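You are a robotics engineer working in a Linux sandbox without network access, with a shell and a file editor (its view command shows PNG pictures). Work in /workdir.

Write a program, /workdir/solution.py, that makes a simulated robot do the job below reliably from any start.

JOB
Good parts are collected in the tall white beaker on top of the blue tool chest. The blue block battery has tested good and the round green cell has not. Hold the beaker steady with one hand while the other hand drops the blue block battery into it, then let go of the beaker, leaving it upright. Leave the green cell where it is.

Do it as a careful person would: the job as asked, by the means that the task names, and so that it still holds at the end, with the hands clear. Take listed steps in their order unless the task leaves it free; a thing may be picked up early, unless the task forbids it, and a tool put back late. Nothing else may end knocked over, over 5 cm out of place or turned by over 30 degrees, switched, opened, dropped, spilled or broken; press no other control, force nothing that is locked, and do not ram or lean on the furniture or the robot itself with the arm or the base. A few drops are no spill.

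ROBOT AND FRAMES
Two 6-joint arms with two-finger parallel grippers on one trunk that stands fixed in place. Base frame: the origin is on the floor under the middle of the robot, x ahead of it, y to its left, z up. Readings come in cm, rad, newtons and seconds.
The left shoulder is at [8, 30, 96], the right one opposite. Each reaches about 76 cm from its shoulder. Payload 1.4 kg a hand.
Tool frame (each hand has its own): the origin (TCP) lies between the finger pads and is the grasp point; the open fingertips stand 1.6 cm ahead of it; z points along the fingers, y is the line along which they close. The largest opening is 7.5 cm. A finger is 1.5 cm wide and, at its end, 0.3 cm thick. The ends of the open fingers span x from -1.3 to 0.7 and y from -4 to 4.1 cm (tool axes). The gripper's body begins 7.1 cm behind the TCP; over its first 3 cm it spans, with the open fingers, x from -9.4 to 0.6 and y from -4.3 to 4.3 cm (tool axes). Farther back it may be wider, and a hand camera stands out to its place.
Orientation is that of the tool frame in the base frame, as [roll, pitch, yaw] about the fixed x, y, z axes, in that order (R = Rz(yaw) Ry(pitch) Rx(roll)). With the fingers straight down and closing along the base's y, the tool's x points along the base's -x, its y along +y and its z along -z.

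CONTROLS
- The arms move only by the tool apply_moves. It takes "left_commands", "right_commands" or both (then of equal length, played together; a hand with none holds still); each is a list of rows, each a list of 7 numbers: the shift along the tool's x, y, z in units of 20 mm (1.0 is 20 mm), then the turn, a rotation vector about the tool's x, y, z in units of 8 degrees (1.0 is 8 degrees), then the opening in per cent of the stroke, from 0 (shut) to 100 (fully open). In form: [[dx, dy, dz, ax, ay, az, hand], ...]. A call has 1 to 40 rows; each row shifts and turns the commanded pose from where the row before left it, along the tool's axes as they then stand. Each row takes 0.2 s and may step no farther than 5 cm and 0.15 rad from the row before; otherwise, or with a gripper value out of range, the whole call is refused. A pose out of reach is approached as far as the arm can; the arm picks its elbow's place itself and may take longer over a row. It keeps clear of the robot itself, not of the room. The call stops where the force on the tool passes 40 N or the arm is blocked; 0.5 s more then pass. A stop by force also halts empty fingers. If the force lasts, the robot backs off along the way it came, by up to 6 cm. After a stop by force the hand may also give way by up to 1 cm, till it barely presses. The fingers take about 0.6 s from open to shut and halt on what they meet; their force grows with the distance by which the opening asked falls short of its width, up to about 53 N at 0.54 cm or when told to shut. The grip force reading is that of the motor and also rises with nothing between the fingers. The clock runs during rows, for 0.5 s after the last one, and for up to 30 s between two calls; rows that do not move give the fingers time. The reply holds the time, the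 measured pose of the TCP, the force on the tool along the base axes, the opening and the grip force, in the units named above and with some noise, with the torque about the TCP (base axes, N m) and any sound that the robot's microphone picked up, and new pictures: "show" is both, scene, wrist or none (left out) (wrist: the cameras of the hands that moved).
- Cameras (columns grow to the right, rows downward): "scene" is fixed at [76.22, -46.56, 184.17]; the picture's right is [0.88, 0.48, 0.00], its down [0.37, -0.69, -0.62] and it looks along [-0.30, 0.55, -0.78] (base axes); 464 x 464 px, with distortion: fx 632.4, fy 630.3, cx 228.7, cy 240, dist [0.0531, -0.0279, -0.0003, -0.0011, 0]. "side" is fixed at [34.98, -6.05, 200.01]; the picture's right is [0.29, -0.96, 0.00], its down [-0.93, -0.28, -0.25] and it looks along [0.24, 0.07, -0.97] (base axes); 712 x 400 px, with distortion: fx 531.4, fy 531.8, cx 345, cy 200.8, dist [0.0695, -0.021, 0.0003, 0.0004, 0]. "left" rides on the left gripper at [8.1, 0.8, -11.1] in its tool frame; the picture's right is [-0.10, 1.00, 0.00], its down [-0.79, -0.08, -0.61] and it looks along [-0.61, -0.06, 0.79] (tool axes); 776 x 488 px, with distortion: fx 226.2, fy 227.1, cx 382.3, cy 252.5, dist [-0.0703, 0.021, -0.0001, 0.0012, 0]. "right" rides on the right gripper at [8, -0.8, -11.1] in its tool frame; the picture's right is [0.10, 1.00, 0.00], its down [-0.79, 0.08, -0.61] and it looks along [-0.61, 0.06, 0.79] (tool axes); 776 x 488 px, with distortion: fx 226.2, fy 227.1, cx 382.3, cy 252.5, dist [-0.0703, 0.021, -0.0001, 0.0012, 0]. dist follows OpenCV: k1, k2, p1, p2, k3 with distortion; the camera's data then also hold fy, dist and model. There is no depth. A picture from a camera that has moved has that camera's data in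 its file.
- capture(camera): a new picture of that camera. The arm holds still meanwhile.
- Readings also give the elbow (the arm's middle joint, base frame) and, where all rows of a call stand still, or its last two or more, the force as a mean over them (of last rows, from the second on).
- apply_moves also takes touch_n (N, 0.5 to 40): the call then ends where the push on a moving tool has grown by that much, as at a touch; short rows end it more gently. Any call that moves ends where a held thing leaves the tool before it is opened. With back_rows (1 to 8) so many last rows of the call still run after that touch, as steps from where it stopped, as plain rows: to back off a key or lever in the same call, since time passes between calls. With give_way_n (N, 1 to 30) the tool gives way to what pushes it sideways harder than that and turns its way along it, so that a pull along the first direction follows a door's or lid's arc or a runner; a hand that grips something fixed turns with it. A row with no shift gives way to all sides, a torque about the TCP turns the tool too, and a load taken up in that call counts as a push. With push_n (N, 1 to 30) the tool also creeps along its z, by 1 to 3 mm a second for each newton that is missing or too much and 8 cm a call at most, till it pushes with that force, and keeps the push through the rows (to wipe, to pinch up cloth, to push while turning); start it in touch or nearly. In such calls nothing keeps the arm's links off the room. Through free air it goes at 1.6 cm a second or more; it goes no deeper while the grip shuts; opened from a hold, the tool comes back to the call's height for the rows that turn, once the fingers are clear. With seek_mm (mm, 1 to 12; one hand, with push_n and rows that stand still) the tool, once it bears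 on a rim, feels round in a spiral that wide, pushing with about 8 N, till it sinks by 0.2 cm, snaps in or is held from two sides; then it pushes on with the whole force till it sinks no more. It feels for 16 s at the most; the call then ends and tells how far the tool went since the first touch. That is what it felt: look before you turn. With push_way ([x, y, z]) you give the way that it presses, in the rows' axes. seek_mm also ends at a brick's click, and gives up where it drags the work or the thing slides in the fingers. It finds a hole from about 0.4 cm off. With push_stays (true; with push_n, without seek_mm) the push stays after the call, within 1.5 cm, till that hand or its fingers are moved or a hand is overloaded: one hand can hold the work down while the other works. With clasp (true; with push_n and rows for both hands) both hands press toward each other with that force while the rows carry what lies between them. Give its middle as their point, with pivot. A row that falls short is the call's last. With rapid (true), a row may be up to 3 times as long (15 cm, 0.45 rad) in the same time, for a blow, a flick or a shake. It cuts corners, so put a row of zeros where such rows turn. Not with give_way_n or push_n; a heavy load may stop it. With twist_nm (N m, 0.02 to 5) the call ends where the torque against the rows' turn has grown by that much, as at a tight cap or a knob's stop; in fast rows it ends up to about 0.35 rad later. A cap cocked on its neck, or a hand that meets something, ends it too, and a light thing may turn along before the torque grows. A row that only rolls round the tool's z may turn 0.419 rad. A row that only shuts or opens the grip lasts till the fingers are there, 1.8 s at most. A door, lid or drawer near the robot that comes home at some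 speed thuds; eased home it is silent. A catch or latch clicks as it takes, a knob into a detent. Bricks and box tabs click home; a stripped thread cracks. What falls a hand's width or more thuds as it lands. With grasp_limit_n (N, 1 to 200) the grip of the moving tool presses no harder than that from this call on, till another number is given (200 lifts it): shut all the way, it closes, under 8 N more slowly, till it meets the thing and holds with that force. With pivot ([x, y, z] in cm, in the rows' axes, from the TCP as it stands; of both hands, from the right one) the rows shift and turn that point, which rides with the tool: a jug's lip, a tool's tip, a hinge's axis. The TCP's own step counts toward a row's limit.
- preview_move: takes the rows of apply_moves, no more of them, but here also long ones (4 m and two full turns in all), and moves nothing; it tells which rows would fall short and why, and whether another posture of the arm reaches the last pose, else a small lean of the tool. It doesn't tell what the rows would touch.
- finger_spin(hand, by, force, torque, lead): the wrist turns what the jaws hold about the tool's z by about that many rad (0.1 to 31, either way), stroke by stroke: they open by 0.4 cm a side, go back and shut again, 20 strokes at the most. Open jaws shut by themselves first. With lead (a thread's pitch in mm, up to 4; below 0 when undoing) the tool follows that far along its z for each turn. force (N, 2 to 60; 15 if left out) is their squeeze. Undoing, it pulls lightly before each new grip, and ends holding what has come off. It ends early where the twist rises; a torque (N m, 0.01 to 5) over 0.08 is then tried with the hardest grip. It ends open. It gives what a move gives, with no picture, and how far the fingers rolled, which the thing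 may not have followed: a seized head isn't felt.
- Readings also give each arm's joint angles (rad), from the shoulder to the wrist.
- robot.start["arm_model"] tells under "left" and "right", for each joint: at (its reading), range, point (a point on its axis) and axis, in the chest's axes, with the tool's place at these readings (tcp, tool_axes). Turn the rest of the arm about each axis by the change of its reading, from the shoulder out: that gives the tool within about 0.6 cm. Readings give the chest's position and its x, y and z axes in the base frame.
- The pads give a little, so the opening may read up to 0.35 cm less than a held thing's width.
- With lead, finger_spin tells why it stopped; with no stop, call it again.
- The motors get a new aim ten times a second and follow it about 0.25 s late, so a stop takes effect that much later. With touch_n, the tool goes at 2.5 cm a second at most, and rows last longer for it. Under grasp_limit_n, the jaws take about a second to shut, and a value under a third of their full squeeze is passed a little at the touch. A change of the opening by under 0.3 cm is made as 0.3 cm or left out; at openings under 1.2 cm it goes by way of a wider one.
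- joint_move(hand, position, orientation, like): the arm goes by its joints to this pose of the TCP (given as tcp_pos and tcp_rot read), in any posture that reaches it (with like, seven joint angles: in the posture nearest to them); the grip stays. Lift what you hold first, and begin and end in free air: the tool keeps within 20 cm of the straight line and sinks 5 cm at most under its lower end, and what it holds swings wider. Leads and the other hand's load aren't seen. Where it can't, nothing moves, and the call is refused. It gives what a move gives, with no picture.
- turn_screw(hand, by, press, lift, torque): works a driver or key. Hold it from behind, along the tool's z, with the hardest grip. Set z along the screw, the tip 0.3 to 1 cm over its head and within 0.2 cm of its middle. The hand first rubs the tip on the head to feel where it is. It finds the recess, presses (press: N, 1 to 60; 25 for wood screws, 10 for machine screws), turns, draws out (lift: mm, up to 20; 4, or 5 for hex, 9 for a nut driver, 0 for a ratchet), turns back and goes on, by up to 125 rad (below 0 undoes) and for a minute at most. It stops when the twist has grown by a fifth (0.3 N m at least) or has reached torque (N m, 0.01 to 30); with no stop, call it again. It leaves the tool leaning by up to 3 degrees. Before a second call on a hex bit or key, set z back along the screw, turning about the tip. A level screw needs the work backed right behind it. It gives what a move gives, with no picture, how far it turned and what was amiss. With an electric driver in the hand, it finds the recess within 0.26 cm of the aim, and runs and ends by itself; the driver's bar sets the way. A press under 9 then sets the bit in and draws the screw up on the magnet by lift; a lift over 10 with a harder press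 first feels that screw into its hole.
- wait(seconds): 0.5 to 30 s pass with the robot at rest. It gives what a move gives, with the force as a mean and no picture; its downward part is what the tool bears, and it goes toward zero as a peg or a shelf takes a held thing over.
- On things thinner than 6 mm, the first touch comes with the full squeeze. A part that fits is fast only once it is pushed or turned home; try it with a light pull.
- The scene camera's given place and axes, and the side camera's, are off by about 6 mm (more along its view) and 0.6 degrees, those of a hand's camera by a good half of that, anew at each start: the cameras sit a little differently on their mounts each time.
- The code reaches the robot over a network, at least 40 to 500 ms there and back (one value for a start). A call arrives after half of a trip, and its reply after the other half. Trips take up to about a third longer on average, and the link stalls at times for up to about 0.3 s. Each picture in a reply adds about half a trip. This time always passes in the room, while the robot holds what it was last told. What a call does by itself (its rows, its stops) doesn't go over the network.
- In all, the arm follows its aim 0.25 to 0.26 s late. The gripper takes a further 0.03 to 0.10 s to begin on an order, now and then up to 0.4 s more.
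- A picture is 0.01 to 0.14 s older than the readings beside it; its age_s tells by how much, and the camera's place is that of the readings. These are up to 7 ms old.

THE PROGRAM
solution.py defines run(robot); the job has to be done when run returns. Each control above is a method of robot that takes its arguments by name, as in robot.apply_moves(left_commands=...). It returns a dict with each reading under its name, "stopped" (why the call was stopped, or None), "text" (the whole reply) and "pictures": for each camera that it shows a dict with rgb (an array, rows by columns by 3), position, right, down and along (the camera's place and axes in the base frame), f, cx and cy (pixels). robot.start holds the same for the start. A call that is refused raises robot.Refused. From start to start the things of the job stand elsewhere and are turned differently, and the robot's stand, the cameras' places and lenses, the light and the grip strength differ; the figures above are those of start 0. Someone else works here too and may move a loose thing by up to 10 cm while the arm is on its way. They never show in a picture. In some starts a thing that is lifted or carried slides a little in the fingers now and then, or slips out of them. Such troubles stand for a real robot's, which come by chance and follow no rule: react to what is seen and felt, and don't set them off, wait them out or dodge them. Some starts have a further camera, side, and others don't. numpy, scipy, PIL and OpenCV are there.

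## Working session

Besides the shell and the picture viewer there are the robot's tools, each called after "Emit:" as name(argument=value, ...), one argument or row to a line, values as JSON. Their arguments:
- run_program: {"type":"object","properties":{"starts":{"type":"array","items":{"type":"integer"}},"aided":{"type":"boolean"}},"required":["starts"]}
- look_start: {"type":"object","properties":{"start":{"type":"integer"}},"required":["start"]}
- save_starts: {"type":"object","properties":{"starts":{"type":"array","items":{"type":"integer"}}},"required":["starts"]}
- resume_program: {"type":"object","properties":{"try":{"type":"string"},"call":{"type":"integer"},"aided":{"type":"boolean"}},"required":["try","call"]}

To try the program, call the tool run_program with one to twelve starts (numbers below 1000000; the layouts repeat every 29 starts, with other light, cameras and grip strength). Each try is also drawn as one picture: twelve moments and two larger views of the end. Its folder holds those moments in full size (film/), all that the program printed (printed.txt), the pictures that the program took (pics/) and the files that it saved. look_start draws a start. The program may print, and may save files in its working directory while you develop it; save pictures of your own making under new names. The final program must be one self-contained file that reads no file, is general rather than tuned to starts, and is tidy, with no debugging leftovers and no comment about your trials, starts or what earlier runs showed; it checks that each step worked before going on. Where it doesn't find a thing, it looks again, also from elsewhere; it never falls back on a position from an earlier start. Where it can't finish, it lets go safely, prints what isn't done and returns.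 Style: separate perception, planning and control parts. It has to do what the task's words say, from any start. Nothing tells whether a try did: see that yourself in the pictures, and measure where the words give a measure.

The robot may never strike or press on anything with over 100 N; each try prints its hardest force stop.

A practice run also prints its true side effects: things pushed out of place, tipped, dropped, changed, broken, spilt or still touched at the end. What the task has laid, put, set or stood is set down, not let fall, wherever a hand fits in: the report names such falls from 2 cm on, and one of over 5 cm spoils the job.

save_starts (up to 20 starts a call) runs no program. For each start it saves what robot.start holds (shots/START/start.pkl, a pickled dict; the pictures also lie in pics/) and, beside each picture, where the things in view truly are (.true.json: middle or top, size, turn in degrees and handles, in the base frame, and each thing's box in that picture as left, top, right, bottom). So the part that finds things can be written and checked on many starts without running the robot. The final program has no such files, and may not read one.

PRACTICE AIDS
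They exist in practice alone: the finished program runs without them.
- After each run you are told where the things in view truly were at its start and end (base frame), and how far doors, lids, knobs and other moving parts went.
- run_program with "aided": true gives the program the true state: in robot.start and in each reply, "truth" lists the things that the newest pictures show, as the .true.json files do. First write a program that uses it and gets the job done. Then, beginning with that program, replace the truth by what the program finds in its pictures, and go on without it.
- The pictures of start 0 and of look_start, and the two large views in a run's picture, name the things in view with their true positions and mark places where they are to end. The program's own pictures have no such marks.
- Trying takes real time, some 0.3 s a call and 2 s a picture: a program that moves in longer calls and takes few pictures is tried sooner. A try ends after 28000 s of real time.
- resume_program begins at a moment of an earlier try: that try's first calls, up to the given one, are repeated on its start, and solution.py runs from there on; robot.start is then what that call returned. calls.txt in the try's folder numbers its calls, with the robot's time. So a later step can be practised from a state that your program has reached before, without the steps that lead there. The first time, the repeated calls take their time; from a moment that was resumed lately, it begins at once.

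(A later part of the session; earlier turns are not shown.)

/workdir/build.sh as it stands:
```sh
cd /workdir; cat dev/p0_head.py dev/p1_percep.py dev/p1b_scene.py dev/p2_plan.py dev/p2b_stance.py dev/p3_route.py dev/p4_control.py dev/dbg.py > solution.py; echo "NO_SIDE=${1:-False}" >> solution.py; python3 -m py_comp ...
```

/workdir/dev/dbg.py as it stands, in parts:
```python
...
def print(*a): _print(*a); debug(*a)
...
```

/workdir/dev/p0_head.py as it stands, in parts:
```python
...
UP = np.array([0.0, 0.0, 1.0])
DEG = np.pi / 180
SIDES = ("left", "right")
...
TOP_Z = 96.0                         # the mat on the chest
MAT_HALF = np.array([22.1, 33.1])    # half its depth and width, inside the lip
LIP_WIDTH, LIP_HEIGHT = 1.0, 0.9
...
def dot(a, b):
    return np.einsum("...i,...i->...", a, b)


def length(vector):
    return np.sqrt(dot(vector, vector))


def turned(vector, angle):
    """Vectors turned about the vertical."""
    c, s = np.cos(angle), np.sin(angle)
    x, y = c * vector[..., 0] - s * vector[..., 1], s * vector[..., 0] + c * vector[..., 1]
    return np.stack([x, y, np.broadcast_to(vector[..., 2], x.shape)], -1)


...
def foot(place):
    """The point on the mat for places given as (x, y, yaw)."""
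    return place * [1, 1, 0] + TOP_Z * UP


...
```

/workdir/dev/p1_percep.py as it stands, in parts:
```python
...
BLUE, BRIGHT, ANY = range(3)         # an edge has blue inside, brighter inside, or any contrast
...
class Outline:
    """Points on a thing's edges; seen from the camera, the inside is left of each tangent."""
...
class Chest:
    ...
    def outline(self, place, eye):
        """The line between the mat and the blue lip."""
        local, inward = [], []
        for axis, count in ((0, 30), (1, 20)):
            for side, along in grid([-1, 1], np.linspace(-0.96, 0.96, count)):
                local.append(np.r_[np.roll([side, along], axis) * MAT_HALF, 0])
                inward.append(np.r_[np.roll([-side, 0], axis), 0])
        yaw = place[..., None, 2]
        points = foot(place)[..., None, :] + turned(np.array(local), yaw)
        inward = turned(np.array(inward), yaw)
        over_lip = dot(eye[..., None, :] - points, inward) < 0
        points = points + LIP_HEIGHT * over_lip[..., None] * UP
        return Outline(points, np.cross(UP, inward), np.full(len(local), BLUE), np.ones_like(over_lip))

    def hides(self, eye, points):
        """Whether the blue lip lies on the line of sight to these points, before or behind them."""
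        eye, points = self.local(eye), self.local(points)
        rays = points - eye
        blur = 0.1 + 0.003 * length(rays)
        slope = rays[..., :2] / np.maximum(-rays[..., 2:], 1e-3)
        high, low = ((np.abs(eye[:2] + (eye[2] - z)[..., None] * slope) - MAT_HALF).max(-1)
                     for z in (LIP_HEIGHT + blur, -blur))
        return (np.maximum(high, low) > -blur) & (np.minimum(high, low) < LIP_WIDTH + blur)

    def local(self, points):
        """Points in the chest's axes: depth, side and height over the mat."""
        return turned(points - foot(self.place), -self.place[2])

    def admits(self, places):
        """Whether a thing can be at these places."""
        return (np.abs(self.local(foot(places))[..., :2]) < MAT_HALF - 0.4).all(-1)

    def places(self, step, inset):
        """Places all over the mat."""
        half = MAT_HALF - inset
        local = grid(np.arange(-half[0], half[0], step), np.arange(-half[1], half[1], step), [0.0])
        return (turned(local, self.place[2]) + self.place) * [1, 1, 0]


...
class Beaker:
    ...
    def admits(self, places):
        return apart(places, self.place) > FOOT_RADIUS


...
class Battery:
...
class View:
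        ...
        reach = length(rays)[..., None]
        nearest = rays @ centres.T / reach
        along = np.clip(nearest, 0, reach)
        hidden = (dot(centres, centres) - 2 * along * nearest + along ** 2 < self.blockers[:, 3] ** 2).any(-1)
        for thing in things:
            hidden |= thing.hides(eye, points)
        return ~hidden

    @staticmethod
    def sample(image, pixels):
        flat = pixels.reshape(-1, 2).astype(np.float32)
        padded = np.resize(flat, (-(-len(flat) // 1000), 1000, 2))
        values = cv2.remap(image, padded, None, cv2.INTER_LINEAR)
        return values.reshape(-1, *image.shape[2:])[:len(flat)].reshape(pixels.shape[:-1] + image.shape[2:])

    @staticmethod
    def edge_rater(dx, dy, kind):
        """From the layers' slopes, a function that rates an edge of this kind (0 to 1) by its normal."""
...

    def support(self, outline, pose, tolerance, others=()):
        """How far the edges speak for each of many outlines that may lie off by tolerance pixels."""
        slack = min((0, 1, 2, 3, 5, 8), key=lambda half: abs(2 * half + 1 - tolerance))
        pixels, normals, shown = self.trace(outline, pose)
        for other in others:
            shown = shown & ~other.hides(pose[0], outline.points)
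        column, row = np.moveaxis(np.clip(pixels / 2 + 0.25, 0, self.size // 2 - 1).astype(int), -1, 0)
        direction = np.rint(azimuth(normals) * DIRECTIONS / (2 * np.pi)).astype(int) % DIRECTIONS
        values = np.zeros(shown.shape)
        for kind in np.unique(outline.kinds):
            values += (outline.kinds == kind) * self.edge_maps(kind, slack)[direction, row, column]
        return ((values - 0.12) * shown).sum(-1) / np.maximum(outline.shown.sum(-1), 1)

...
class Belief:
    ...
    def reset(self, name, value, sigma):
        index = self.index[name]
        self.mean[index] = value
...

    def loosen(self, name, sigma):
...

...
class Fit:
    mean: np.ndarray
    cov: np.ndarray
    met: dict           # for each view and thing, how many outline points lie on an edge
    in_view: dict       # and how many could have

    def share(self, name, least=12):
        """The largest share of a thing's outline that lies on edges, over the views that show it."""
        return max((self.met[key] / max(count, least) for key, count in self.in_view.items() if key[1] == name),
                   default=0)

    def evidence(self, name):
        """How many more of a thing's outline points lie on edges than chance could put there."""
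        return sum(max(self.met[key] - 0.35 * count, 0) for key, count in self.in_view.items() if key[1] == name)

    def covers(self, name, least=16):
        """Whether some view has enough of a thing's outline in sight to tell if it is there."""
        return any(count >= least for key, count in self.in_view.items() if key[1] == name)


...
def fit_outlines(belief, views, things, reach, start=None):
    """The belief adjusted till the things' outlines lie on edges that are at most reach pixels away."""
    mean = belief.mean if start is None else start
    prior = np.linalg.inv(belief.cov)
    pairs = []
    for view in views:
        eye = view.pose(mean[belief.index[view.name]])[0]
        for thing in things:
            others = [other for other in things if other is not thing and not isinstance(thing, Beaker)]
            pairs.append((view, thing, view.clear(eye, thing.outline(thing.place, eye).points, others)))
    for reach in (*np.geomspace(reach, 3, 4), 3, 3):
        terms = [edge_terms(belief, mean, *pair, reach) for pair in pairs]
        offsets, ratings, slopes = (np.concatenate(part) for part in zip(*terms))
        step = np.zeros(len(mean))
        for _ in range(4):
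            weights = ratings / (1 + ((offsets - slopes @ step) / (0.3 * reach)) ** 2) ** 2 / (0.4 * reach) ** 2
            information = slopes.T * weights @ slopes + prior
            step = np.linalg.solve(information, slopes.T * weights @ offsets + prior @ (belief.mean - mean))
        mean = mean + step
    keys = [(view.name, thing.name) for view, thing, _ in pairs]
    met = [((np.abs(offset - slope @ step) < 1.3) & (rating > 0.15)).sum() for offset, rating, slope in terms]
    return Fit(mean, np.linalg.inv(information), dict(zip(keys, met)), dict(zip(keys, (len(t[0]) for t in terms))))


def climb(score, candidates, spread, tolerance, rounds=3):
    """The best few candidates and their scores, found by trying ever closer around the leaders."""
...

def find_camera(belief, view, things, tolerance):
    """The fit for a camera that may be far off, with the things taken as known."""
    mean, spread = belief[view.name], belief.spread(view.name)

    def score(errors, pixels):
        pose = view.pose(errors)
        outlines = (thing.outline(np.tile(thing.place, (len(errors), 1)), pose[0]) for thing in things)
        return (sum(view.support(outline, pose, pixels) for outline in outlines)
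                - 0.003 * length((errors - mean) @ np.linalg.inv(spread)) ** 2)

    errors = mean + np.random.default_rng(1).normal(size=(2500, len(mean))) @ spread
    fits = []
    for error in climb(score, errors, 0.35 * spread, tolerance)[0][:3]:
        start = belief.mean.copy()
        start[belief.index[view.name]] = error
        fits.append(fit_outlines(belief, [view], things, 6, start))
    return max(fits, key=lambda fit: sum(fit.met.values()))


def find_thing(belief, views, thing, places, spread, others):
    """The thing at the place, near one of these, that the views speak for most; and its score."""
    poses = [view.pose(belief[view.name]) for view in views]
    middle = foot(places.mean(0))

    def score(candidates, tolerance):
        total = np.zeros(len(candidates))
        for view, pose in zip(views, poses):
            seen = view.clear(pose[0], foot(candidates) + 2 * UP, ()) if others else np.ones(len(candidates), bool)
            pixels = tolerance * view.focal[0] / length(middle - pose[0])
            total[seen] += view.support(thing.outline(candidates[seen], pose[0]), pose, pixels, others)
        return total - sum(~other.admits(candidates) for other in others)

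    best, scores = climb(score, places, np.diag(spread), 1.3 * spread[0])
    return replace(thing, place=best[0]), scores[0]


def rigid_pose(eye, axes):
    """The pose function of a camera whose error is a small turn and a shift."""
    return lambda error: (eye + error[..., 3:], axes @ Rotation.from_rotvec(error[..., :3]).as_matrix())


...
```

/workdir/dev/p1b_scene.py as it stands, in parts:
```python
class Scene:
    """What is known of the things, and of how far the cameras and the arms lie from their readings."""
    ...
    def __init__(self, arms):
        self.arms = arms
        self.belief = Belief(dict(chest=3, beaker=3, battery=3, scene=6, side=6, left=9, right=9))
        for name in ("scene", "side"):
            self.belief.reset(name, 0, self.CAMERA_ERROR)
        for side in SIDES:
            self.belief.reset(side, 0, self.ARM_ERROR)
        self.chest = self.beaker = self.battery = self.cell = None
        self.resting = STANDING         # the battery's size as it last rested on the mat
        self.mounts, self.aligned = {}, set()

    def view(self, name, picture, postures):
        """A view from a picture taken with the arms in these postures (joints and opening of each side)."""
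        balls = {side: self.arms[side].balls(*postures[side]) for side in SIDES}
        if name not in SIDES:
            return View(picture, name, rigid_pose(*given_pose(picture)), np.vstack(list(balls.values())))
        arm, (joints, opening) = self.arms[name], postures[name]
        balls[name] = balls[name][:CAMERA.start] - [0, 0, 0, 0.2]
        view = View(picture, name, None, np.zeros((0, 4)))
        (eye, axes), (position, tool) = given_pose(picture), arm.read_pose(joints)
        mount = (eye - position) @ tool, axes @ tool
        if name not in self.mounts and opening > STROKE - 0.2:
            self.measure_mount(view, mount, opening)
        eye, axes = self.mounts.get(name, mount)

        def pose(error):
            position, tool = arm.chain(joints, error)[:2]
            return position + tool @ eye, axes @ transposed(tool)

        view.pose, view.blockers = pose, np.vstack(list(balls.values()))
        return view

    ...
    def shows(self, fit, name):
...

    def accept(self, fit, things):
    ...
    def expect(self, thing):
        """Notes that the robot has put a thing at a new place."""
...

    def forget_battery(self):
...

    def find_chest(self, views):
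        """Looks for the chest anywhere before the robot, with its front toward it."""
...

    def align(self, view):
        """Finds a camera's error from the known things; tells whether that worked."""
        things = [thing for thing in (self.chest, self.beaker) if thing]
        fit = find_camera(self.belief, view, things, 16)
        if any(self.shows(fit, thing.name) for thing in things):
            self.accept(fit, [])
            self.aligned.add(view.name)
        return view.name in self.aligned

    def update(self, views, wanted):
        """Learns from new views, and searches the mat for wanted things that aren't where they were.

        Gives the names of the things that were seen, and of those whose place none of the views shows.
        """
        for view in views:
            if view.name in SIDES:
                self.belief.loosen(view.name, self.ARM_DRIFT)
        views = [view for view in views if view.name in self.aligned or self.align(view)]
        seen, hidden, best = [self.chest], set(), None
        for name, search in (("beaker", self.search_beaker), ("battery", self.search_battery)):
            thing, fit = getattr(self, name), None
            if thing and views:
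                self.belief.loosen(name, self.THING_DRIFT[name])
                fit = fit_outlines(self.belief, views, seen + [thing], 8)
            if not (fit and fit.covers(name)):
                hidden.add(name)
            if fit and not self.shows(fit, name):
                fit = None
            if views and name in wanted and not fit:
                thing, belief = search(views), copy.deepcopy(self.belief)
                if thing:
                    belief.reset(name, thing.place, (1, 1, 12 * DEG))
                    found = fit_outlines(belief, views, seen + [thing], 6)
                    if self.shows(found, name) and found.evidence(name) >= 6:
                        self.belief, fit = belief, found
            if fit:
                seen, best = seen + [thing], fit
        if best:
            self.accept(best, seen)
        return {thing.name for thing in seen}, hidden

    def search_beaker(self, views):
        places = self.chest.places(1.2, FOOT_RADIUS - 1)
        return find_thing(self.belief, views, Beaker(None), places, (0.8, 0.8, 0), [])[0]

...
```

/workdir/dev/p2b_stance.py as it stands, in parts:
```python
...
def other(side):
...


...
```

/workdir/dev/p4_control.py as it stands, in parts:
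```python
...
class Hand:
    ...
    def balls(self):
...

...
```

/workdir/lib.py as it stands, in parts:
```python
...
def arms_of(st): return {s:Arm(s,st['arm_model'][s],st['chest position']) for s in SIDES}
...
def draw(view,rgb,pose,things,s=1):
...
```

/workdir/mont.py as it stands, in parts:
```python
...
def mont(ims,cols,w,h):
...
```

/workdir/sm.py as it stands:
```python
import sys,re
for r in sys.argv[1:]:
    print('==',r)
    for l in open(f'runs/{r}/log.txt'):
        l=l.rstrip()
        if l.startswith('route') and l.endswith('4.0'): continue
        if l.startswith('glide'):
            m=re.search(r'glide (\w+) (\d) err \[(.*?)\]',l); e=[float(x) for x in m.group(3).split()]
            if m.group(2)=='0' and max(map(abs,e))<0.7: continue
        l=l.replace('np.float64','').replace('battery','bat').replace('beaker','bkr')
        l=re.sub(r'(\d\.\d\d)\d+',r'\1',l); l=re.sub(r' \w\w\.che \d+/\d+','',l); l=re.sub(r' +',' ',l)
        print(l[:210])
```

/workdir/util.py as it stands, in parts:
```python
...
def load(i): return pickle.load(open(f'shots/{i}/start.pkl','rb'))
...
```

```bash
cd /workdir && python3 sm.py 012_start15 | sed -E 's/ (sc|si|le|ri)\.bea [0-9]+\/[0-9]+//g' | cut -c1-200 | sed -n 8,32p; python3 sm.py 012_start16 | tail -9 | cut -c1-200
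```

```text
t=39 look left bkr seen batbeache: bea [52.8 37.9] bat [47.2 25.62] 65 4.45 le.bat 9/13 TRUE bat [47.3, 25.5, 98.4] y-114 t0 bkr [52.8, 37.8, 102.5] y144 t1
t=47 look left bkr seen batbeache: bea [49.29 32.96] bat [47.27 25.69] 66 4.45 le.bat 15/17 TRUE bat [47.3, 25.5, 98.4] y-114 t0 bkr [49.3, 32.9, 102.5] y144 t0
t=52 look right bat seen batbeache: bea [49.1 33.42] bat [47.16 25.85] 66 4.45 ri.bat 23/29 TRUE bat [47.3, 25.5, 98.4] y-114 t0 bkr [49.3, 32.9, 102.5] y144 t0
t=55 look right bat seen batche: bea [49.12 33.43] bat [47.18 25.81] 66 4.45 ri.bat 12/15 TRUE bat [47.3, 25.5, 98.4] y-114 t0 bkr [49.3, 32.9, 102.5] y144 t0
bat width 1.67 tilt 70.0 cost 0.49
glide right 0 err [ 0.03 -0.05 -1.1 ] trim [ 0.08 0.05 -0.1 ] [2.7, 4.5, -2.0]
t=69 look right bkr seen che: bea [49.12 33.43] ri.bat 12/15 TRUE bat [46.4, 25.8, 118.3] y-109 t33 bkr [49.3, 32.8, 102.5] y143 t0
t=72 look right bkr seen beache: bea [49.34 33.19] TRUE bat [48.3, 31.1, 115.0] y-109 t34 bkr [49.3, 32.8, 102.5] y143 t0
glide right 1 err [-0.06 0.17 -0.71] trim [-0.1 0.09 0.08] [5.1, 4.9, -0.4]
glide right 2 err [ 0.1 0.1 -0.89] trim [-0.04 -0.03 0.49] [-1.0, -1.2, -1.7]
t=77 look right bkr seen beache: bea [49.46 33.11] TRUE bat [48.8, 31.7, 109.8] y-109 t33 bkr [49.3, 32.8, 102.5] y143 t0
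room in mouth 1.04 cost 4.72 tilt 108.0
t=79 heard: thud
glide left 0 err [-0.2 -0.04 -0.88] trim [ 0.06 -0.13 -0.07] [-4.6, -0.2, -4.6]
t=97 look left bkr seen beache: bea [52.57 37.76] TRUE bat [51.9, 36.0, 99.2] y-110 t39 bkr [52.7, 37.4, 102.5] y143 t1
t=106 look all seen batbeache: bea [52.41 37.7 ] bat [26.81 75.4 ] 65 1.7 sc.bat 0/0 si.bat 0/13 le.bat 0/0 ri.bat 13/17 TRUE bat [51.9, 36.0, 99.1] y-110 t40
('left', (24.89), 'relay', array([38.3 , 35.14, 0.94]), 'shift', array([-4.52, -6.6 , 0. ]))
Setback: the bat isn't where it was.
t=134 look all seen batbeache: bea [52.41 37.64] bat [26.57 75.58] 51 1.7 sc.bat 0/0 si.bat 0/13 le.bat 0/0 ri.bat 12/17 TRUE bat [51.9, 36.0, 99.1] y-110 t40
('left', (24.88), 'relay', array([38.28, 35.11, 0.94]), 'shift', array([-4.53, -6.6 , 0. ]))
Setback: the bat isn't where it was.
t=162 look all seen batbeache: bea [52.39 37.6 ] bat [25.81 74.96] 59 1.7 sc.bat 0/0 si.bat 0/13 le.bat 0/0 ri.bat 13/16 TRUE bat [51.9, 36.0, 99.1] y-110 t40
('left', (24.84), 'relay', array([38.27, 35.06, 0.94]), 'shift', array([-4.53, -6.6 , 0. ]))
Setback: the bat isn't where it was.
t=191 look all seen batbeache: bea [52.4 37.59] bat [25.75 75.17] 62 1.7 sc.bat 0/0 si.bat 0/13 le.bat 0/0 ri.bat 13/16 TRUE bat [51.9, 36.0, 99.1] y-110 t40 
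room in mouth 2.02 cost 2.31 tilt 108.0
t=161 heard: thud
glide right 0 err [-0.07 -0.26 1.05] trim [-0.05 -0.13 0.56] [-1.0, -1.5, -1.9]
glide left 0 err [-0.15 -0.08 -0.77] trim [-0.36 -0.18 -1. ] [2.0, 0.4, -1.5]
glide left 0 err [-0.48 -0.22 -0.83] trim [-0.2 -0.1 -0.34] [-5.2, -1.6, -4.4]
glide left 1 err [ 0.03 -0.02 0.36] trim [ 0.12 0.15 -0.07] [4.5, 0.3, 3.5]
t=180 look left bkr seen beache: bea [53.69 35.37] le.bea 37/46 TRUE bat [53.3, 34.3, 97.8] y-137 t91 bkr [54.0, 35.2, 102.6] y154 t1
t=190 look all seen beache: bea [53.7 35.32] sc.bea 70/70 si.bea 68/70 le.bea 65/70 ri.bea 62/70 TRUE bkr [54.1, 35.3, 102.5] y155 t0
Done: the bat is in the bkr, which stands upright and free.
```

```bash
cd /workdir && cp -r dev old/c4 && python3 - <<'E'
p='dev/p1_percep.py'; s=open(p).read()
a=s.index('        yaw = place[..., None, 2]\n        points = foot(place)[..., None, :] + turned(np.array(local), yaw)\n        inward'); b=s.index('    def local(self, points):')
s=s[:a]+'''        yaw = place[..., None, 2]
        points = foot(place)[..., None, :] + turned(np.array(local), yaw)
        inward = turned(np.array(inward), yaw)
        height = eye[..., None, 2] - TOP_Z - LIP_HEIGHT
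        over_lip = dot(eye[..., None, :] - points, inward) < 0
        points = points + over_lip[..., None] * (LIP_HEIGHT * UP - LIP_WIDTH * (height < 0)[..., None] * inward)
        return Outline(points, np.cross(UP, inward), np.full(len(local), BLUE), over_lip | (height > 0.5))

    def hides(self, eye, points):
        """Whether the blue lip lies on the line of sight to these points, before or behind them."""
        eye, points = self.local(eye), self.local(points)
        rays = points - eye
        blur = 0.1 + 0.003 * length(rays)
        entry = (np.maximum(np.abs(eye[:2]) - MAT_HALF, 0) / (np.abs(rays[..., :2]) + 1e-6)).max(-1)
        slope = rays[..., :2] / np.maximum(-rays[..., 2:], 1e-3)
        high, low = ((np.abs(eye[:2] + (eye[2] - z)[..., None] * slope) - MAT_HALF).max(-1)
                     for z in (LIP_HEIGHT + blur, -blur))
        return ((entry > 0) & (eye[2] + entry * rays[..., 2] < LIP_HEIGHT + blur)
                | (np.maximum(high, low) > -blur) & (np.minimum(high, low) < LIP_WIDTH + blur))

'''+s[b:]
s=s.replace('''            others = [other for other in things if other is not thing and not isinstance(thing, Beaker)]
            pairs.append((view, thing, view.clear(eye, thing.outline(thing.place, eye).points, others)))
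''','''            pairs.append((view, thing, view.unhidden(eye, thing, things)))
''')
s=s.replace('''    @staticmethod
    def sample(image, pixels):''','''    def unhidden(self, eye, thing, things):
        """Which points of a thing's outline neither the robot nor the other things hide."""
        others = [other for other in things if other is not thing]
        return self.clear(eye, thing.outline(thing.place, eye).points, others)

    @staticmethod
    def sample(image, pixels):''')
s=s.replace('''    def support(self, outline, pose, tolerance, others=()):''','''    def support(self, outline, pose, tolerance, clear):''')
s=s.replace('''        for other in others:
            shown = shown & ~other.hides(pose[0], outline.points)
''','')
s=s.replace("return ((values - 0.12) * shown).sum(-1)","return ((values - 0.12) * (shown & clear)).sum(-1)")
a=s.index('def find_camera('); b=s.index('def rigid_pose(')
s=s[:a]+'''def find_camera(belief, view, things, tolerance):
    """The fit for a camera that may be far off, with the things taken as known."""
    mean, spread = belief[view.name], 1.3 * belief.spread(view.name)
    clear = [view.unhidden(view.pose(mean)[0], thing, things) for thing in things]

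    def score(errors, pixels):
        pose = view.pose(errors)
        outlines = (thing.outline(np.tile(thing.place, (len(errors), 1)), pose[0]) for thing in things)
        return (sum(view.support(outline, pose, pixels, part) for outline, part in zip(outlines, clear))
                - 0.003 * length((errors - mean) @ np.linalg.inv(spread)) ** 2)

    errors = mean + np.random.default_rng(1).normal(size=(2500, len(mean))) @ spread
    fits = []
    for error in (mean, *climb(score, errors, 0.35 * spread, tolerance)[0][:3]):
        start = belief.mean.copy()
        start[belief.index[view.name]] = error
        fits.append(fit_outlines(belief, [view], things, 6, start))
    return max(fits, key=lambda fit: sum(fit.met.values()))


def find_thing(belief, views, thing, places, spread, others):
    """The thing at the place, near one of these, that the views speak for most; and its score."""
    poses = [view.pose(belief[view.name]) for view in views]
    middle = foot(places.mean(0))

    def score(candidates, tolerance):
        total = np.zeros(len(candidates))
        for view, pose in zip(views, poses):
            seen = view.clear(pose[0], foot(candidates) + 2 * UP, ()) if others else np.ones(len(candidates), bool)
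            outline = thing.outline(candidates[seen], pose[0])
            clear = sum(other.hides(pose[0], outline.points) for other in others) == 0
            total[seen] += view.support(outline, pose, tolerance * view.focal[0] / length(middle - pose[0]), clear)
        return total - sum(~other.admits(candidates) for other in others)

    best, scores = climb(score, places, np.diag(spread), 1.3 * spread[0])
    return replace(thing, place=best[0]), scores[0]


'''+s[b:]
s=s.replace('''    in_view: dict       # and how many could have
''','''    in_view: dict       # how many could have
    weight: dict        # and what each counts, which is less for a thing that shows small
''')
a=s.index('    def evidence(self, name):'); b=s.index('    def covers(self')
s=s[:a]+'''    def evidence(self, name):
        """How many more outline points of a thing, or in a view, lie on edges than chance could put there."""
        return sum(max(self.weight[key] * (self.met[key] - 0.35 * count), -3)
                   for key, count in self.in_view.items() if name in key)

'''+s[b:]
s=s.replace('''    return Fit(mean, np.linalg.inv(information), dict(zip(keys, met)), dict(zip(keys, (len(t[0]) for t in terms))))
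''','''    in_view = [len(offset) for offset, _, _ in terms]
    weight = [min(0.2 * view.focal[0] / length(foot(thing.place) - view.pose(mean[belief.index[view.name]])[0]), 1)
              for view, thing, _ in pairs]
    return Fit(mean, np.linalg.inv(information), *(dict(zip(keys, values)) for values in (met, in_view, weight)))
''')
open(p,'w').write(s)

p='dev/p1b_scene.py'; s=open(p).read()
a=s.index('    def align(self, view):'); b=s.index('    def search_beaker')
s=s[:a]+'''    def align(self, view):
        """Finds a camera's error from the known things, a hand's camera's at each look; tells whether that worked."""
        if view.name in SIDES:
            self.aligned.discard(view.name)
            self.belief.loosen(view.name, self.ARM_DRIFT)
        if view.name not in self.aligned:
            fit = find_camera(self.belief, view, [thing for thing in (self.chest, self.beaker, self.battery) if thing], 16)
            self.lastalign = fit
            if fit.evidence(view.name) >= 4:
                self.accept(fit, [])
                self.aligned.add(view.name)
        return view.name in self.aligned

    def update(self, views, wanted):
        """Learns from new views: the fixed cameras tell where things now stand, and the hands' where the hands are."""
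        fixed = [view for view in views if view.name not in SIDES and self.align(view)]
        riding = [view for view in views if view.name in SIDES]
        if fixed and riding:
            self.track(fixed, wanted)
        return self.track(fixed + [view for view in riding if self.align(view)], wanted)

    def track(self, views, wanted):
        """Follows the things in aligned views, and searches the mat for wanted ones that aren't where they were.

        Gives the names of the things that were seen, and of those whose place none of the views shows.
        """
        seen, hidden, best = [self.chest], set(), None
        for name, search in (("beaker", self.search_beaker), ("battery", self.search_battery)):
            thing, fit = getattr(self, name), None
            if thing and views:
                self.belief.loosen(name, self.THING_DRIFT[name])
                fit = fit_outlines(self.belief, views, seen + [thing], 8)
            if not (fit and fit.covers(name)):
                hidden.add(name)
            if fit and not self.shows(fit, name):
                fit = None
            if views and name in wanted and not fit:
                thing, belief = search(views), copy.deepcopy(self.belief)
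                if thing:
                    belief.reset(name, thing.place, (1, 1, 12 * DEG))
                    found = fit_outlines(belief, views, seen + [thing], 6)
                    if self.shows(found, name) and found.evidence(name) >= 6:
                        self.belief, fit = belief, found
            if fit:
                seen, best = seen + [thing], fit
        if best:
            self.accept(best, seen)
        return {thing.name for thing in seen}, hidden

'''+s[b:]
open(p,'w').write(s)
E
cat > ev.py <<'E'
# replays runs and scores each hand's look against the reference poses
from lib import *
def evaluate(run,want=()):
    L=pickle.load(open(f'runs/{run}/log.pkl','rb')); R=pickle.load(open(f'runs/{run}/ref.pkl','rb')); S=Scene(arms_of(L[0][1])); V={}; done=set(); ims=[]
    al=S.align; A={}
    def align(v):
        r=al(v); A[v.name]=(r,getattr(S,'lastalign',None)); return r
    S.align=align
    for k,e in enumerate(L):
        if e[0]=='view':
            p=dict(e[2]); p['rgb']=cv2.imdecode(p['rgb'],1); v=S.view(e[1],p,e[3]); v.rgb=p['rgb']; v.k=k; V[k]=v
        elif e[0]=='find_chest': S.find_chest([V[i] for i in e[1]])
        elif e[0]=='forget_battery': S.forget_battery()
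        elif e[0]=='expect': S.expect(Beaker(e[2]) if e[1]=='beaker' else Battery(e[2],e[3]))
        elif e[0]=='update':
            if k+3<len(L) and L[k+3][0]=='update' and L[k+3][1][:1]==e[1] and len(e[1])==1: continue
            vs=[V[i] for i in e[1]]; t=time.time(); seen,hid=S.update(vs,e[2]); t=time.time()-t
            for v in vs:
                if v.name not in SIDES: continue
                r=R[v.k]; pos,ax=S.arms[v.name].pose(r['joints']); ok,f=A[v.name]
                name=min((n for n in r['things'] if n!='chest' and getattr(S,n)),key=lambda n:length(foot(r['things'][n])+(13 if n=='beaker' else 3)*UP-r['pos']))
                rel_=r['pos']-foot(r['things'][name]); d=pos-foot(getattr(S,name).place)-rel_; dist=length(rel_-(13 if name=='beaker' else 3)*UP)
                print(f"{run[4:]} {v.k} {v.name[0]} {name[:3]} d{dist:.0f} err {length(d):.2f} {d} rot {length(Rotation.from_matrix(ax@r['axes'].T).as_rotvec())/DEG:.1f} {'ok' if ok else 'NO'} ev {f.evidence(v.name):.0f}",' '.join(f'{q[1][:3]} {f.met[q]}/{f.in_view[q]}' for q in f.met),'| ref',' '.join(f"{r['met'][q]}/{r['in_view'][q]}" for q in r['met']),'seen',''.join(sorted(x[:3] for x in seen)),'%.1fs'%t,flush=True)
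                if v.k in want: ims.append((f'{run[4:]} {v.k} {v.name}',draw(v,v.rgb,v.pose(S.belief[v.name]),[S.chest,S.beaker,S.battery],1)))
            if want and k>max(want): break
    return ims
if __name__=='__main__':
    ims=[]
    for a in sys.argv[1:]:
        run,_,w=a.partition(':'); ims+=evaluate(run,eval(w+',') if w else ())
    if ims: cv2.imwrite('v/m.png',mont(ims,2,776,488)[...,::-1])
E
sleep 420; cat v/ref.txt; ls runs/*/ref.pkl | wc -l
```

```text
8
```

```bash
cd /workdir && python3 ev.py 012_start10:135 | cut -c1-170
```

```text
start10 7 l bat d48 err 0.79 [0.5  0.2  0.58] rot 0.9 ok ev 50 che 38/77 bea 63/66 bat 29/32 | ref 52/77 65/70 29/32 seen batbeache 8.6s
start10 8 r bat d31 err 0.05 [0.01 0.04 0.01] rot 0.1 ok ev 70 che 69/92 bea 62/68 bat 23/32 | ref 69/92 64/70 23/32 seen batbeache 8.6s
start10 11 r bea d10 err 0.07 [-0.05  0.03 -0.03] rot 0.3 ok ev 32 che 15/28 bea 43/46 bat 0/0 | ref 16/27 50/51 0/0 seen batbeache 3.6s
start10 16 r bea d6 err 0.06 [-0.05  0.01  0.01] rot 0.4 ok ev 26 che 12/28 bea 36/36 bat 0/0 | ref 13/28 36/36 0/0 seen batbeache 3.5s
start10 21 r bea d6 err 0.03 [-0.03  0.    0.01] rot 0.2 ok ev 26 che 12/25 bea 36/37 bat 0/0 | ref 11/27 36/37 0/0 seen batbeache 3.2s
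start10 26 r bea d4 err 1.04 [ 0.69 -0.78  0.03] rot 0.4 ok ev 6 che 13/26 bea 14/35 bat 0/0 | ref 13/25 35/38 0/0 seen che 2.0s
start10 28 l bat d9 err 0.76 [0.6  0.05 0.46] rot 2.1 ok ev 11 che 6/49 bea 27/49 bat 13/25 | ref 21/52 39/51 24/25 seen batbeache 3.7s
start10 33 l bat d7 err 1.38 [1.25 0.15 0.58] rot 2.5 ok ev 6 che 11/12 bea 11/31 bat 4/15 | ref 14/54 23/44 10/32 seen batbeache 3.1s
start10 40 l bat d47 err 1.29 [1.1  0.47 0.47] rot 1.6 ok ev 30 che 36/84 bea 41/60 bat 23/25 | ref 59/84 44/64 23/24 seen batbeache 6.9s
start10 43 l bat d12 err 1.09 [ 0.98 -0.1   0.46] rot 1.5 ok ev 9 che 9/53 bea 22/49 bat 18/30 | ref 24/56 41/51 23/30 seen batbeache 3.9s
start10 48 l bat d9 err 1.27 [1.19 0.14 0.42] rot 1.3 ok ev 6 che 6/39 bea 28/47 bat 1/30 | ref 19/43 39/49 26/30 seen batbeache 4.3s
start10 53 l bat d6 err 1.03 [ 0.98 -0.04  0.31] rot 2.1 NO ev 0 che 0/11 bea 10/33 bat 11/18 | ref 23/47 28/43 15/32 seen batbeache 3.2s
start10 60 l bat d47 err 1.03 [0.85 0.31 0.49] rot 1.3 ok ev 43 che 50/86 bea 46/60 bat 23/24 | ref 60/86 47/65 23/24 seen batbeache 3.9s
start10 63 l bat d9 err 1.20 [ 0.93 -0.09  0.76] rot 1.0 NO ev 3 che 4/39 bea 25/47 bat 7/29 | ref 17/41 36/49 28/29 seen batbeache 3.5s
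start10 68 l bat d7 err 1.59 [ 1.23 -0.16  1.  ] rot 1.5 NO ev -2 che 0/11 bea 17/37 bat 3/18 | ref 13/44 27/45 13/32 seen batbeache 3.3s
start10 75 l bea d48 err 0.98 [0.77 0.44 0.41] rot 1.1 ok ev 36 che 48/84 bea 45/60 bat 14/21 | ref 58/84 48/64 20/22 seen batbeache 7.6s
start10 80 l bea d48 err 0.82 [0.66 0.37 0.3 ] rot 1.0 ok ev 50 che 55/83 bea 57/65 bat 16/21 | ref 57/83 60/70 21/22 seen batbeache 6.3s
start10 81 r bat d33 err 0.39 [0.31 0.05 0.23] rot 1.0 ok ev 59 che 70/91 bea 61/68 bat 13/32 | ref 69/90 63/70 27/32 seen batbeache 6.3s
start10 84 r bat d10 err 0.29 [-0.16 -0.19  0.16] rot 1.0 ok ev 18 che 52/80 bea 8/44 bat 9/32 | ref 54/73 37/47 23/32 seen batche 11.0s
start10 89 r bat d5 err 0.20 [-0.2   0.04  0.02] rot 1.5 ok ev 28 che 45/83 bea 4/39 bat 26/32 | ref 45/76 33/42 25/32 seen batche 2.6s
start10 92 r bea d9 err 7.78 [-6.01  4.94 -0.1 ] rot 1.2 ok ev 12 che 42/76 bea 12/47 | ref 42/69 28/40 seen che 1.9s
start10 97 l bea d41 err 0.66 [0.53 0.36 0.14] rot 1.0 ok ev 70 che 58/82 bea 64/67 bat 32/32 | ref 58/82 65/70 32/32 seen batbeache 9.8s
start10 98 r bat d33 err 0.43 [-0.14  0.29  0.29] rot 1.2 ok ev 76 che 69/89 bea 57/61 bat 30/32 | ref 72/89 66/70 30/32 seen batbeache 9.8s
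start10 101 r bea d10 err 0.16 [-0.16 -0.01  0.03] rot 1.0 ok ev 58 che 40/53 bea 56/56 bat 0/0 | ref 40/53 60/60 0/0 seen beache 3.4s
start10 106 r bea d6 err 0.15 [-0.15 -0.02 -0.  ] rot 1.3 ok ev 50 che 25/38 bea 60/63 bat 0/0 | ref 25/40 60/63 0/0 seen batbeache 3.0s
start10 111 r bea d5 err 0.14 [-0.14 -0.05  0.  ] rot 1.3 ok ev 39 che 23/36 bea 42/43 bat 3/5 | ref 23/35 42/43 1/5 seen beache 2.2s
start10 113 r bea d4 err 0.99 [ 0.48 -0.86 -0.02] rot 1.0 ok ev 5 che 20/34 bea 12/39 bat 1/6 | ref 19/34 38/40 2/6 seen che 1.9s
start10 115 l bat d9 err 0.24 [0.23 0.07 0.  ] rot 1.3 ok ev 40 che 21/42 bea 34/45 bat 27/32 | ref 26/42 35/47 28/32 seen batbeache 3.0s
start10 122 l bea d42 err 0.74 [0.65 0.35 0.03] rot 1.0 ok ev 58 che 58/83 bea 48/64 bat 32/32 | ref 58/83 49/66 32/32 seen batbeache 3.2s
start10 125 l bat d11 err 0.26 [ 0.24  0.11 -0.02] rot 1.0 ok ev 35 che 23/56 bea 34/47 bat 25/30 | ref 28/55 37/49 25/30 seen batbeache 2.8s
start10 132 l bea d42 err 0.78 [ 0.65  0.42 -0.03] rot 1.1 ok ev 58 che 59/84 bea 47/64 bat 32/32 | ref 58/83 51/66 32/32 seen batbeache 3.7s
start10 135 l bat d11 err 0.22 [ 0.18  0.11 -0.04] rot 0.9 ok ev 41 che 25/55 bea 37/47 bat 26/31 | ref 27/54 41/49 26/31 seen batbeache 2.7s
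```

```bash
cd /workdir && python3 - <<'E'
p='dev/p1b_scene.py'; s=open(p).read()
s=s.replace('''            self.belief.loosen(view.name, self.ARM_DRIFT)
        if view.name not in self.aligned:''','''            change = length(view.joints - self.sighted_at.get(view.name, view.joints))
            self.belief.loosen(view.name, self.ARM_DRIFT + 0.35 * min(change, 1.3) * self.ARM_ERROR)
            self.sighted_at[view.name] = view.joints
        if view.name not in self.aligned:''')
s=s.replace("self.mounts, self.aligned = {}, set()","self.mounts, self.sighted_at, self.aligned = {}, {}, set()")
s=s.replace("view.pose, view.blockers = pose, np.vstack(list(balls.values()))","view.pose, view.joints, view.blockers = pose, joints, np.vstack(list(balls.values()))")
open(p,'w').write(s)
p='ev.py'; s=open(p).read()
s=s.replace("S.update(vs,e[2]);","S.update(vs,('beaker',*e[2]));")
open(p,'w').write(s)
E
ls runs/*/ref.pkl | wc -l; python3 ev.py 012_start10:115 | cut -c1-170
```

```text
11
start10 7 l bat d48 err 0.79 [0.5  0.2  0.58] rot 0.9 ok ev 50 che 38/77 bea 63/66 bat 29/32 | ref 52/77 65/70 29/32 seen batbeache 7.0s
start10 8 r bat d31 err 0.05 [0.01 0.04 0.01] rot 0.1 ok ev 70 che 69/92 bea 62/68 bat 23/32 | ref 69/92 64/70 23/32 seen batbeache 7.0s
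start10 11 r bea d10 err 0.16 [-0.16  0.01 -0.01] rot 1.2 ok ev 33 che 14/28 bea 45/47 bat 0/0 | ref 16/27 50/51 0/0 seen batbeache 2.6s
start10 16 r bea d6 err 0.18 [-0.17 -0.04  0.01] rot 1.6 ok ev 21 che 7/27 bea 36/36 bat 0/0 | ref 13/28 36/36 0/0 seen batbeache 2.6s
start10 21 r bea d6 err 0.04 [-0.04 -0.    0.01] rot 0.3 ok ev 27 che 13/25 bea 36/37 bat 0/0 | ref 11/27 36/37 0/0 seen batbeache 2.3s
start10 26 r bea d4 err 0.13 [ 0.07 -0.06 -0.09] rot 1.1 ok ev 18 che 0/25 bea 34/36 bat 0/0 | ref 13/25 35/38 0/0 seen beache 1.3s
start10 28 l bat d9 err 0.45 [-0.39  0.15  0.17] rot 1.4 ok ev 37 che 11/52 bea 46/51 bat 21/26 | ref 21/52 39/51 24/25 seen batbeache 1.9s
start10 33 l bat d7 err 0.39 [0.13 0.23 0.29] rot 2.3 ok ev 12 che 13/13 bea 15/30 bat 4/15 | ref 14/54 23/44 10/32 seen batbeache 2.0s
start10 40 l bat d47 err 0.50 [0.37 0.25 0.23] rot 0.6 ok ev 41 che 52/85 bea 40/58 bat 23/24 | ref 59/84 44/64 23/24 seen batbeache 3.8s
start10 43 l bat d12 err 0.25 [-0.12  0.14  0.17] rot 0.9 ok ev 38 che 16/56 bea 41/49 bat 27/29 | ref 24/56 41/51 23/30 seen batbeache 1.9s
start10 48 l bat d9 err 0.12 [-0.04  0.07  0.09] rot 0.6 ok ev 39 che 15/43 bea 38/47 bat 28/29 | ref 19/43 39/49 26/30 seen batbeache 1.9s
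start10 53 l bat d6 err 0.34 [-0.29  0.16 -0.06] rot 1.0 ok ev 25 che 8/12 bea 24/32 bat 15/18 | ref 23/47 28/43 15/32 seen batbeache 1.8s
start10 60 l bat d47 err 0.49 [0.39 0.29 0.04] rot 0.6 ok ev 51 che 60/86 bea 46/60 bat 23/24 | ref 60/86 47/65 23/24 seen batbeache 2.3s
start10 63 l bat d9 err 0.05 [-0.03  0.05 -0.01] rot 0.6 ok ev 41 che 19/41 bea 36/50 bat 28/29 | ref 17/41 36/49 28/29 seen batbeache 1.8s
start10 68 l bat d7 err 0.24 [0.12 0.05 0.19] rot 1.3 ok ev 27 che 7/11 bea 26/35 bat 16/18 | ref 13/44 27/45 13/32 seen batbeache 1.9s
start10 75 l bea d48 err 0.67 [ 0.48  0.47 -0.03] rot 0.7 ok ev 39 che 58/84 bea 44/59 bat 9/21 | ref 58/84 48/64 20/22 seen batbeache 3.5s
start10 80 l bea d48 err 0.58 [0.45 0.36 0.  ] rot 0.7 ok ev 45 che 57/83 bea 57/66 bat 8/21 | ref 57/83 60/70 21/22 seen batbeache 3.5s
start10 81 r bat d33 err 0.61 [-0.46 -0.37  0.14] rot 0.7 ok ev 61 che 69/90 bea 61/68 bat 15/32 | ref 69/90 63/70 27/32 seen batbeache 3.5s
start10 84 r bat d10 err 0.41 [-0.25 -0.23  0.24] rot 0.7 ok ev 48 che 53/74 bea 40/47 bat 9/32 | ref 54/73 37/47 23/32 seen batbeache 9.9s
start10 89 r bat d5 err 0.18 [-0.18 -0.01  0.01] rot 1.3 ok ev 47 che 42/75 bea 33/42 bat 24/32 | ref 45/76 33/42 25/32 seen batbeache 1.8s
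start10 92 r bea d9 err 0.86 [ 0.71  0.45 -0.2 ] rot 0.9 ok ev 26 che 43/68 bea 20/39 | ref 42/69 28/40 seen beache 1.4s
start10 97 l bea d41 err 0.46 [ 0.34  0.32 -0.02] rot 0.7 ok ev 70 che 58/82 bea 63/67 bat 32/32 | ref 58/82 65/70 32/32 seen batbeache 8.2s
start10 98 r bat d33 err 0.22 [0.05 0.08 0.19] rot 0.8 ok ev 75 che 67/90 bea 57/62 bat 31/32 | ref 72/89 66/70 30/32 seen batbeache 8.2s
start10 101 r bea d10 err 0.12 [-0.12 -0.02  0.03] rot 0.7 ok ev 58 che 41/53 bea 54/54 bat 0/0 | ref 40/53 60/60 0/0 seen beache 3.9s
start10 106 r bea d6 err 0.11 [-0.11 -0.01 -0.  ] rot 0.9 ok ev 49 che 25/38 bea 59/63 bat 0/0 | ref 25/40 60/63 0/0 seen batbeache 3.7s
start10 111 r bea d5 err 0.11 [-0.1  -0.04  0.  ] rot 0.9 ok ev 38 che 22/35 bea 42/43 bat 3/5 | ref 23/35 42/43 1/5 seen beache 2.4s
start10 113 r bea d4 err 0.16 [ 0.02 -0.01 -0.16] rot 0.3 ok ev 10 che 9/34 bea 30/40 bat 0/8 | ref 19/34 38/40 2/6 seen beache 1.7s
start10 115 l bat d9 err 0.13 [0.09 0.07 0.06] rot 0.9 ok ev 42 che 23/42 bea 34/46 bat 27/32 | ref 26/42 35/47 28/32 seen batbeache 2.0s
```

```bash
cd /workdir && python3 - <<'E'
p='dev/p1b_scene.py'; s=open(p).read()
s=s.replace("if views and name in wanted and not fit:","if views and name in wanted and not (fit and fit.is_close(name)):")
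s=s.replace("found.evidence(name) >= 6:","found.evidence(name) >= max(fit.evidence(name) + 3 if fit else 0, 6):")
open(p,'w').write(s)
p='dev/p1_percep.py'; s=open(p).read()
s=s.replace('''    def covers(self, name''','''    def is_close(self, name):
        """Whether most of a thing's outline lies on edges in all views taken together."""
        return sum(self.met[key] - 0.72 * count for key, count in self.in_view.items() if key[1] == name) > 0

    def covers(self, name''')
open(p,'w').write(s)
p='ev.py'; s=open(p).read()
s=s.replace("S.update(vs,('beaker',*e[2]));","S.update(vs,('beaker',*e[2],*(['battery'] if S.battery else [])));")
open(p,'w').write(s)
E
while pgrep -f ref.py >/dev/null; do sleep 5; done; (python3 ev.py 012_start10:115 009_start21 010_start4 010_start28 011_start9 012_start3 012_start13  > v/a.txt 2>&1 & python3 ev.py 012_start5 012_start15:60 012_start14 012_start16 012_start26 012_start27 > v/b.txt 2>&1; wait); cat v/a.txt v/b.txt | wc -l; cat v/a.txt v/b.txt | awk '{d=substr($5,2)+0; if ((d<20 && $7>0.4) || $0~/ NO / || $7>1.2) print}' | cut -c1-170
```

```text
69
start10 28 l bat d9 err 0.45 [-0.39  0.15  0.17] rot 1.4 ok ev 35 che 11/52 bea 46/51 bat 19/25 | ref 21/52 39/51 24/25 seen batbeache 12.8s
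start10 33 l bat d7 err 0.53 [0.01 0.13 0.51] rot 1.9 ok ev 12 che 2/13 bea 18/30 bat 13/16 | ref 14/54 23/44 10/32 seen batbeache 12.2s
    vs=[V[i] for i in e[1]]; t=time.time(); seen,hid=S.update(vs,('beaker',*e[2],*(['battery'] if S.battery else []))); t=time.time()-t
start5 24 r bea d10 err 0.53 [0.45 0.28 0.03] rot 1.0 ok ev 24 che 20/43 bea 32/37 | ref 25/37 29/40 seen beache 2.0s
start15 27 r bea d11 err 6.24 [-3.74  1.25  4.84] rot 6.7 ok ev 6 che 0/0 bea 9/9 | ref 0/0 18/28 seen beache 1.6s
start15 29 r bea d5 err 8.72 [-3.85  1.04  7.76] rot 9.2 ok ev 14 che 0/0 bea 22/22 | ref 0/3 26/39 seen beache 1.4s
start15 31 r bea d10 err 11.16 [-3.21  0.7  10.67] rot 11.5 ok ev 20 che 0/0 bea 32/34 | ref 1/45 19/44 seen beache 1.3s
start15 42 l bea d44 err 0.32 [-0.16 -0.1   0.25] rot 0.9 NO ev 3 che 15/33 bea 0/0 | ref 16/33 0/0 seen beache 9.7sbash:  4055 Killed                     python3 ev.py 012_start5 012_start15:60 012_start14 012_start16 012_start26 012_start27 > v/b.txt 2>&1
```

```bash
cd /workdir && free -m; tail -12 v/a.txt | cut -c1-200; grep start15 v/b.txt | cut -c1-170
```

```text
               total        used        free      shared  buff/cache   available
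Mem:            3984         343        3655          13         204        3641
Swap:              0           0           0
start10 101 r bea d10 err 0.12 [-0.11 -0.02  0.03] rot 0.7 ok ev 58 che 41/53 bea 54/54 bat 0/0 | ref 40/53 60/60 0/0 seen beache 9.9s
Traceback (most recent call last):
  File "/workdir/ev.py", line 30, in <module>
    run,_,w=a.partition(':'); ims+=evaluate(run,eval(w+',') if w else ())
                                   ~~~~~~~~^^^^^^^^^^^^^^^^^^^^^^^^^^^^^^
  File "/workdir/ev.py", line 17, in evaluate
    vs=[V[i] for i in e[1]]; t=time.time(); seen,hid=S.update(vs,('beaker',*e[2],*(['battery'] if S.battery else []))); t=time.time()-t
                                                     ~~~~~~~~^^^^^^^^^^^^^^^^^^^^^^^^^^^^^^^^^^^^^^^^^^^^^^^^^^^^^^^^^
  File "parts", line 616, in update
  File "parts", line 644, in track
  File "parts", line 568, in accept
AttributeError: 'NoneType' object has no attribute 'name'
start15 7 l bea d21 err 0.36 [ 0.09 -0.34 -0.1 ] rot 0.9 ok ev 63 che 22/45 bea 60/62 bat 30/32 | ref 22/45 67/70 30/32 seen batbeache 8.9s
start15 8 r bat d44 err 0.45 [ 0.36 -0.15  0.22] rot 0.7 ok ev 52 che 64/93 bea 61/68 bat 22/26 | ref 65/93 61/70 20/26 seen batbeache 8.9s
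start15 11 l bea d10 err 0.20 [-0.11 -0.17 -0.  ] rot 1.3 ok ev 50 che 17/34 bea 60/65 bat 17/26 | ref 15/35 66/70 17/26 seen batbeache 4.2s
start15 13 l bea d6 err 0.03 [-0.03  0.    0.  ] rot 0.2 ok ev 40 che 14/32 bea 56/67 bat 12/21 | ref 13/31 58/69 12/17 seen batbeache 4.9s
start15 15 l bea d5 err 0.03 [-0.03 -0.    0.  ] rot 0.2 ok ev 44 che 15/31 bea 56/65 bat 13/18 | ref 13/31 58/67 12/17 seen batbeache 2.9s
start15 17 l bea d4 err 0.12 [-0.06  0.09 -0.06] rot 0.7 ok ev 40 che 6/29 bea 57/61 bat 12/13 | ref 10/27 57/62 8/12 seen batbeache 2.9s
start15 20 l bea d4 err 0.02 [ 0.01  0.02 -0.02] rot 0.4 ok ev 41 che 14/32 bea 55/61 bat 11/18 | ref 9/32 56/62 9/20 seen batbeache 4.7s
start15 22 r bat d9 err 0.28 [ 0.03 -0.26  0.1 ] rot 0.8 ok ev 37 che 45/86 bea 34/47 bat 14/27 | ref 53/85 31/47 27/29 seen batbeache 4.6s
start15 24 r bat d5 err 0.34 [-0.06 -0.3   0.14] rot 1.0 ok ev 21 che 22/88 bea 28/33 bat 15/20 | ref 33/87 25/35 12/17 seen batbeache 2.9s
start15 27 r bea d11 err 6.24 [-3.74  1.25  4.84] rot 6.7 ok ev 6 che 0/0 bea 9/9 | ref 0/0 18/28 seen beache 1.6s
start15 29 r bea d5 err 8.72 [-3.85  1.04  7.76] rot 9.2 ok ev 14 che 0/0 bea 22/22 | ref 0/3 26/39 seen beache 1.4s
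start15 31 r bea d10 err 11.16 [-3.21  0.7  10.67] rot 11.5 ok ev 20 che 0/0 bea 32/34 | ref 1/45 19/44 seen beache 1.3s
start15 34 l bea d5 err 0.06 [ 0.06 -0.01  0.01] rot 0.8 ok ev 40 che 16/28 bea 54/59 | ref 12/28 56/62 seen beache 1.8s
start15 38 l bea d21 err 0.12 [-0.01 -0.12 -0.02] rot 0.4 ok ev 47 che 21/44 bea 64/64 | ref 18/44 70/70 seen beache 12.7s
start15 39 r bea d53 err 0.48 [ 0.47 -0.03  0.04] rot 0.5 ok ev 42 che 66/93 bea 60/67 | ref 66/89 10/11 seen beache 12.7s
start15 42 l bea d44 err 0.32 [-0.16 -0.1   0.25] rot 0.9 NO ev 3 che 15/33 bea 0/0 | ref 16/33 0/0 seen beache 9.7s
start15 49 l bea d21 err 0.08 [ 0.01 -0.07 -0.04] rot 0.2 ok ev 45 che 20/43 bea 62/63 | ref 18/43 69/70 seen beache 15.0s
start15 50 r bea d53 err 0.41 [ 0.4   0.04 -0.05] rot 0.4 ok ev 42 che 67/93 bea 59/67 | ref 67/93 62/70 seen beache 15.0s
start15 53 l bea d45 err 0.31 [-0.29 -0.1   0.01] rot 0.5 ok ev 6 che 20/41 bea 0/0 | ref 20/41 0/0 seen beache 9.0s
start15 60 l bea d21 err 0.19 [-0.03 -0.19 -0.05] rot 0.5 ok ev 47 che 21/44 bea 63/63 | ref 18/44 67/70 seen beache 11.6s
start15 61 r bea d53 err 0.42 [ 0.41  0.05 -0.07] rot 0.4 ok ev 42 che 68/93 bea 59/68 | ref 68/93 62/70 seen beache 11.6s
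```

```bash
cd /workdir && python3 - <<'E'
p='dev/p1b_scene.py'; s=open(p).read()
a=s.index('    def track(self, views, wanted):'); b=s.index('    def search_beaker')
s=s[:a]+'''    def track(self, views, wanted):
        """Follows the things in aligned views, and searches the mat for wanted ones that aren't where they were.

        Gives the names of the things that were seen, and of those whose place none of the views shows.
        """
        seen, hidden, best = [self.chest], set(), None
        for name, search in (("beaker", self.search_beaker), ("battery", self.search_battery)):
            thing, fit = getattr(self, name), None
            if thing and views:
                self.belief.loosen(name, self.THING_DRIFT[name])
                fit = fit_outlines(self.belief, views, seen + [thing], 8)
            if not (fit and fit.covers(name)):
                hidden.add(name)
            if fit and not self.shows(fit, name):
                fit = None
            rival = views and name in wanted and not (fit and fit.is_close(name)) and search(views)
            if rival:
                belief = copy.deepcopy(self.belief)
                belief.reset(name, rival.place, (1, 1, 12 * DEG))
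                found = fit_outlines(belief, views, seen + [rival], 6)
                if self.shows(found, name) and found.evidence(name) >= max(fit.evidence(name) + 3 if fit else 0, 6):
                    self.belief, thing, fit = belief, rival, found
            if fit:
                seen, best = seen + [thing], fit
        if best:
            self.accept(best, seen)
        return {thing.name for thing in seen}, hidden

'''+s[b:]
open(p,'w').write(s)
p='ev.py'; s=open(p).read()
s=s.replace("            if want and k>max(want): break","            V={i:v for i,v in V.items() if i>k-4}\n            if want and k>max(want): break")
s=s.replace("ims.append((f'{run[4:]} {v.k} {v.name}',draw(v,v.rgb,v.pose(S.belief[v.name]),[S.chest,S.beaker,S.battery],1)))","ims+=[(f'{run[4:]} {v.k} {v.name}',draw(v,v.rgb,v.pose(S.belief[v.name]),[S.chest,S.beaker,S.battery],1)),('ref',draw(v,v.rgb,v.pose(r['x']),[c(r['things'][c.name]) if c.name in r['things'] else None for c in (Chest,Beaker,Battery)],1))]")
open(p,'w').write(s)
E
python3 ev.py 012_start15:27,29,31 | tail -3 | cut -c1-150
```

```text
start15 27 r bea d11 err 6.24 [-3.74  1.25  4.84] rot 6.7 ok ev 6 che 0/0 bea 9/9 | ref 0/0 18/28 seen beache 1.0s
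start15 29 r bea d5 err 8.72 [-3.85  1.04  7.76] rot 9.2 ok ev 14 che 0/0 bea 22/22 | ref 0/3 26/39 seen beache 0.8s
start15 31 r bea d10 err 11.16 [-3.21  0.7  10.67] rot 11.5 ok ev 20 che 0/0 bea 32/34 | ref 1/45 19/44 seen beache 0.8s
```

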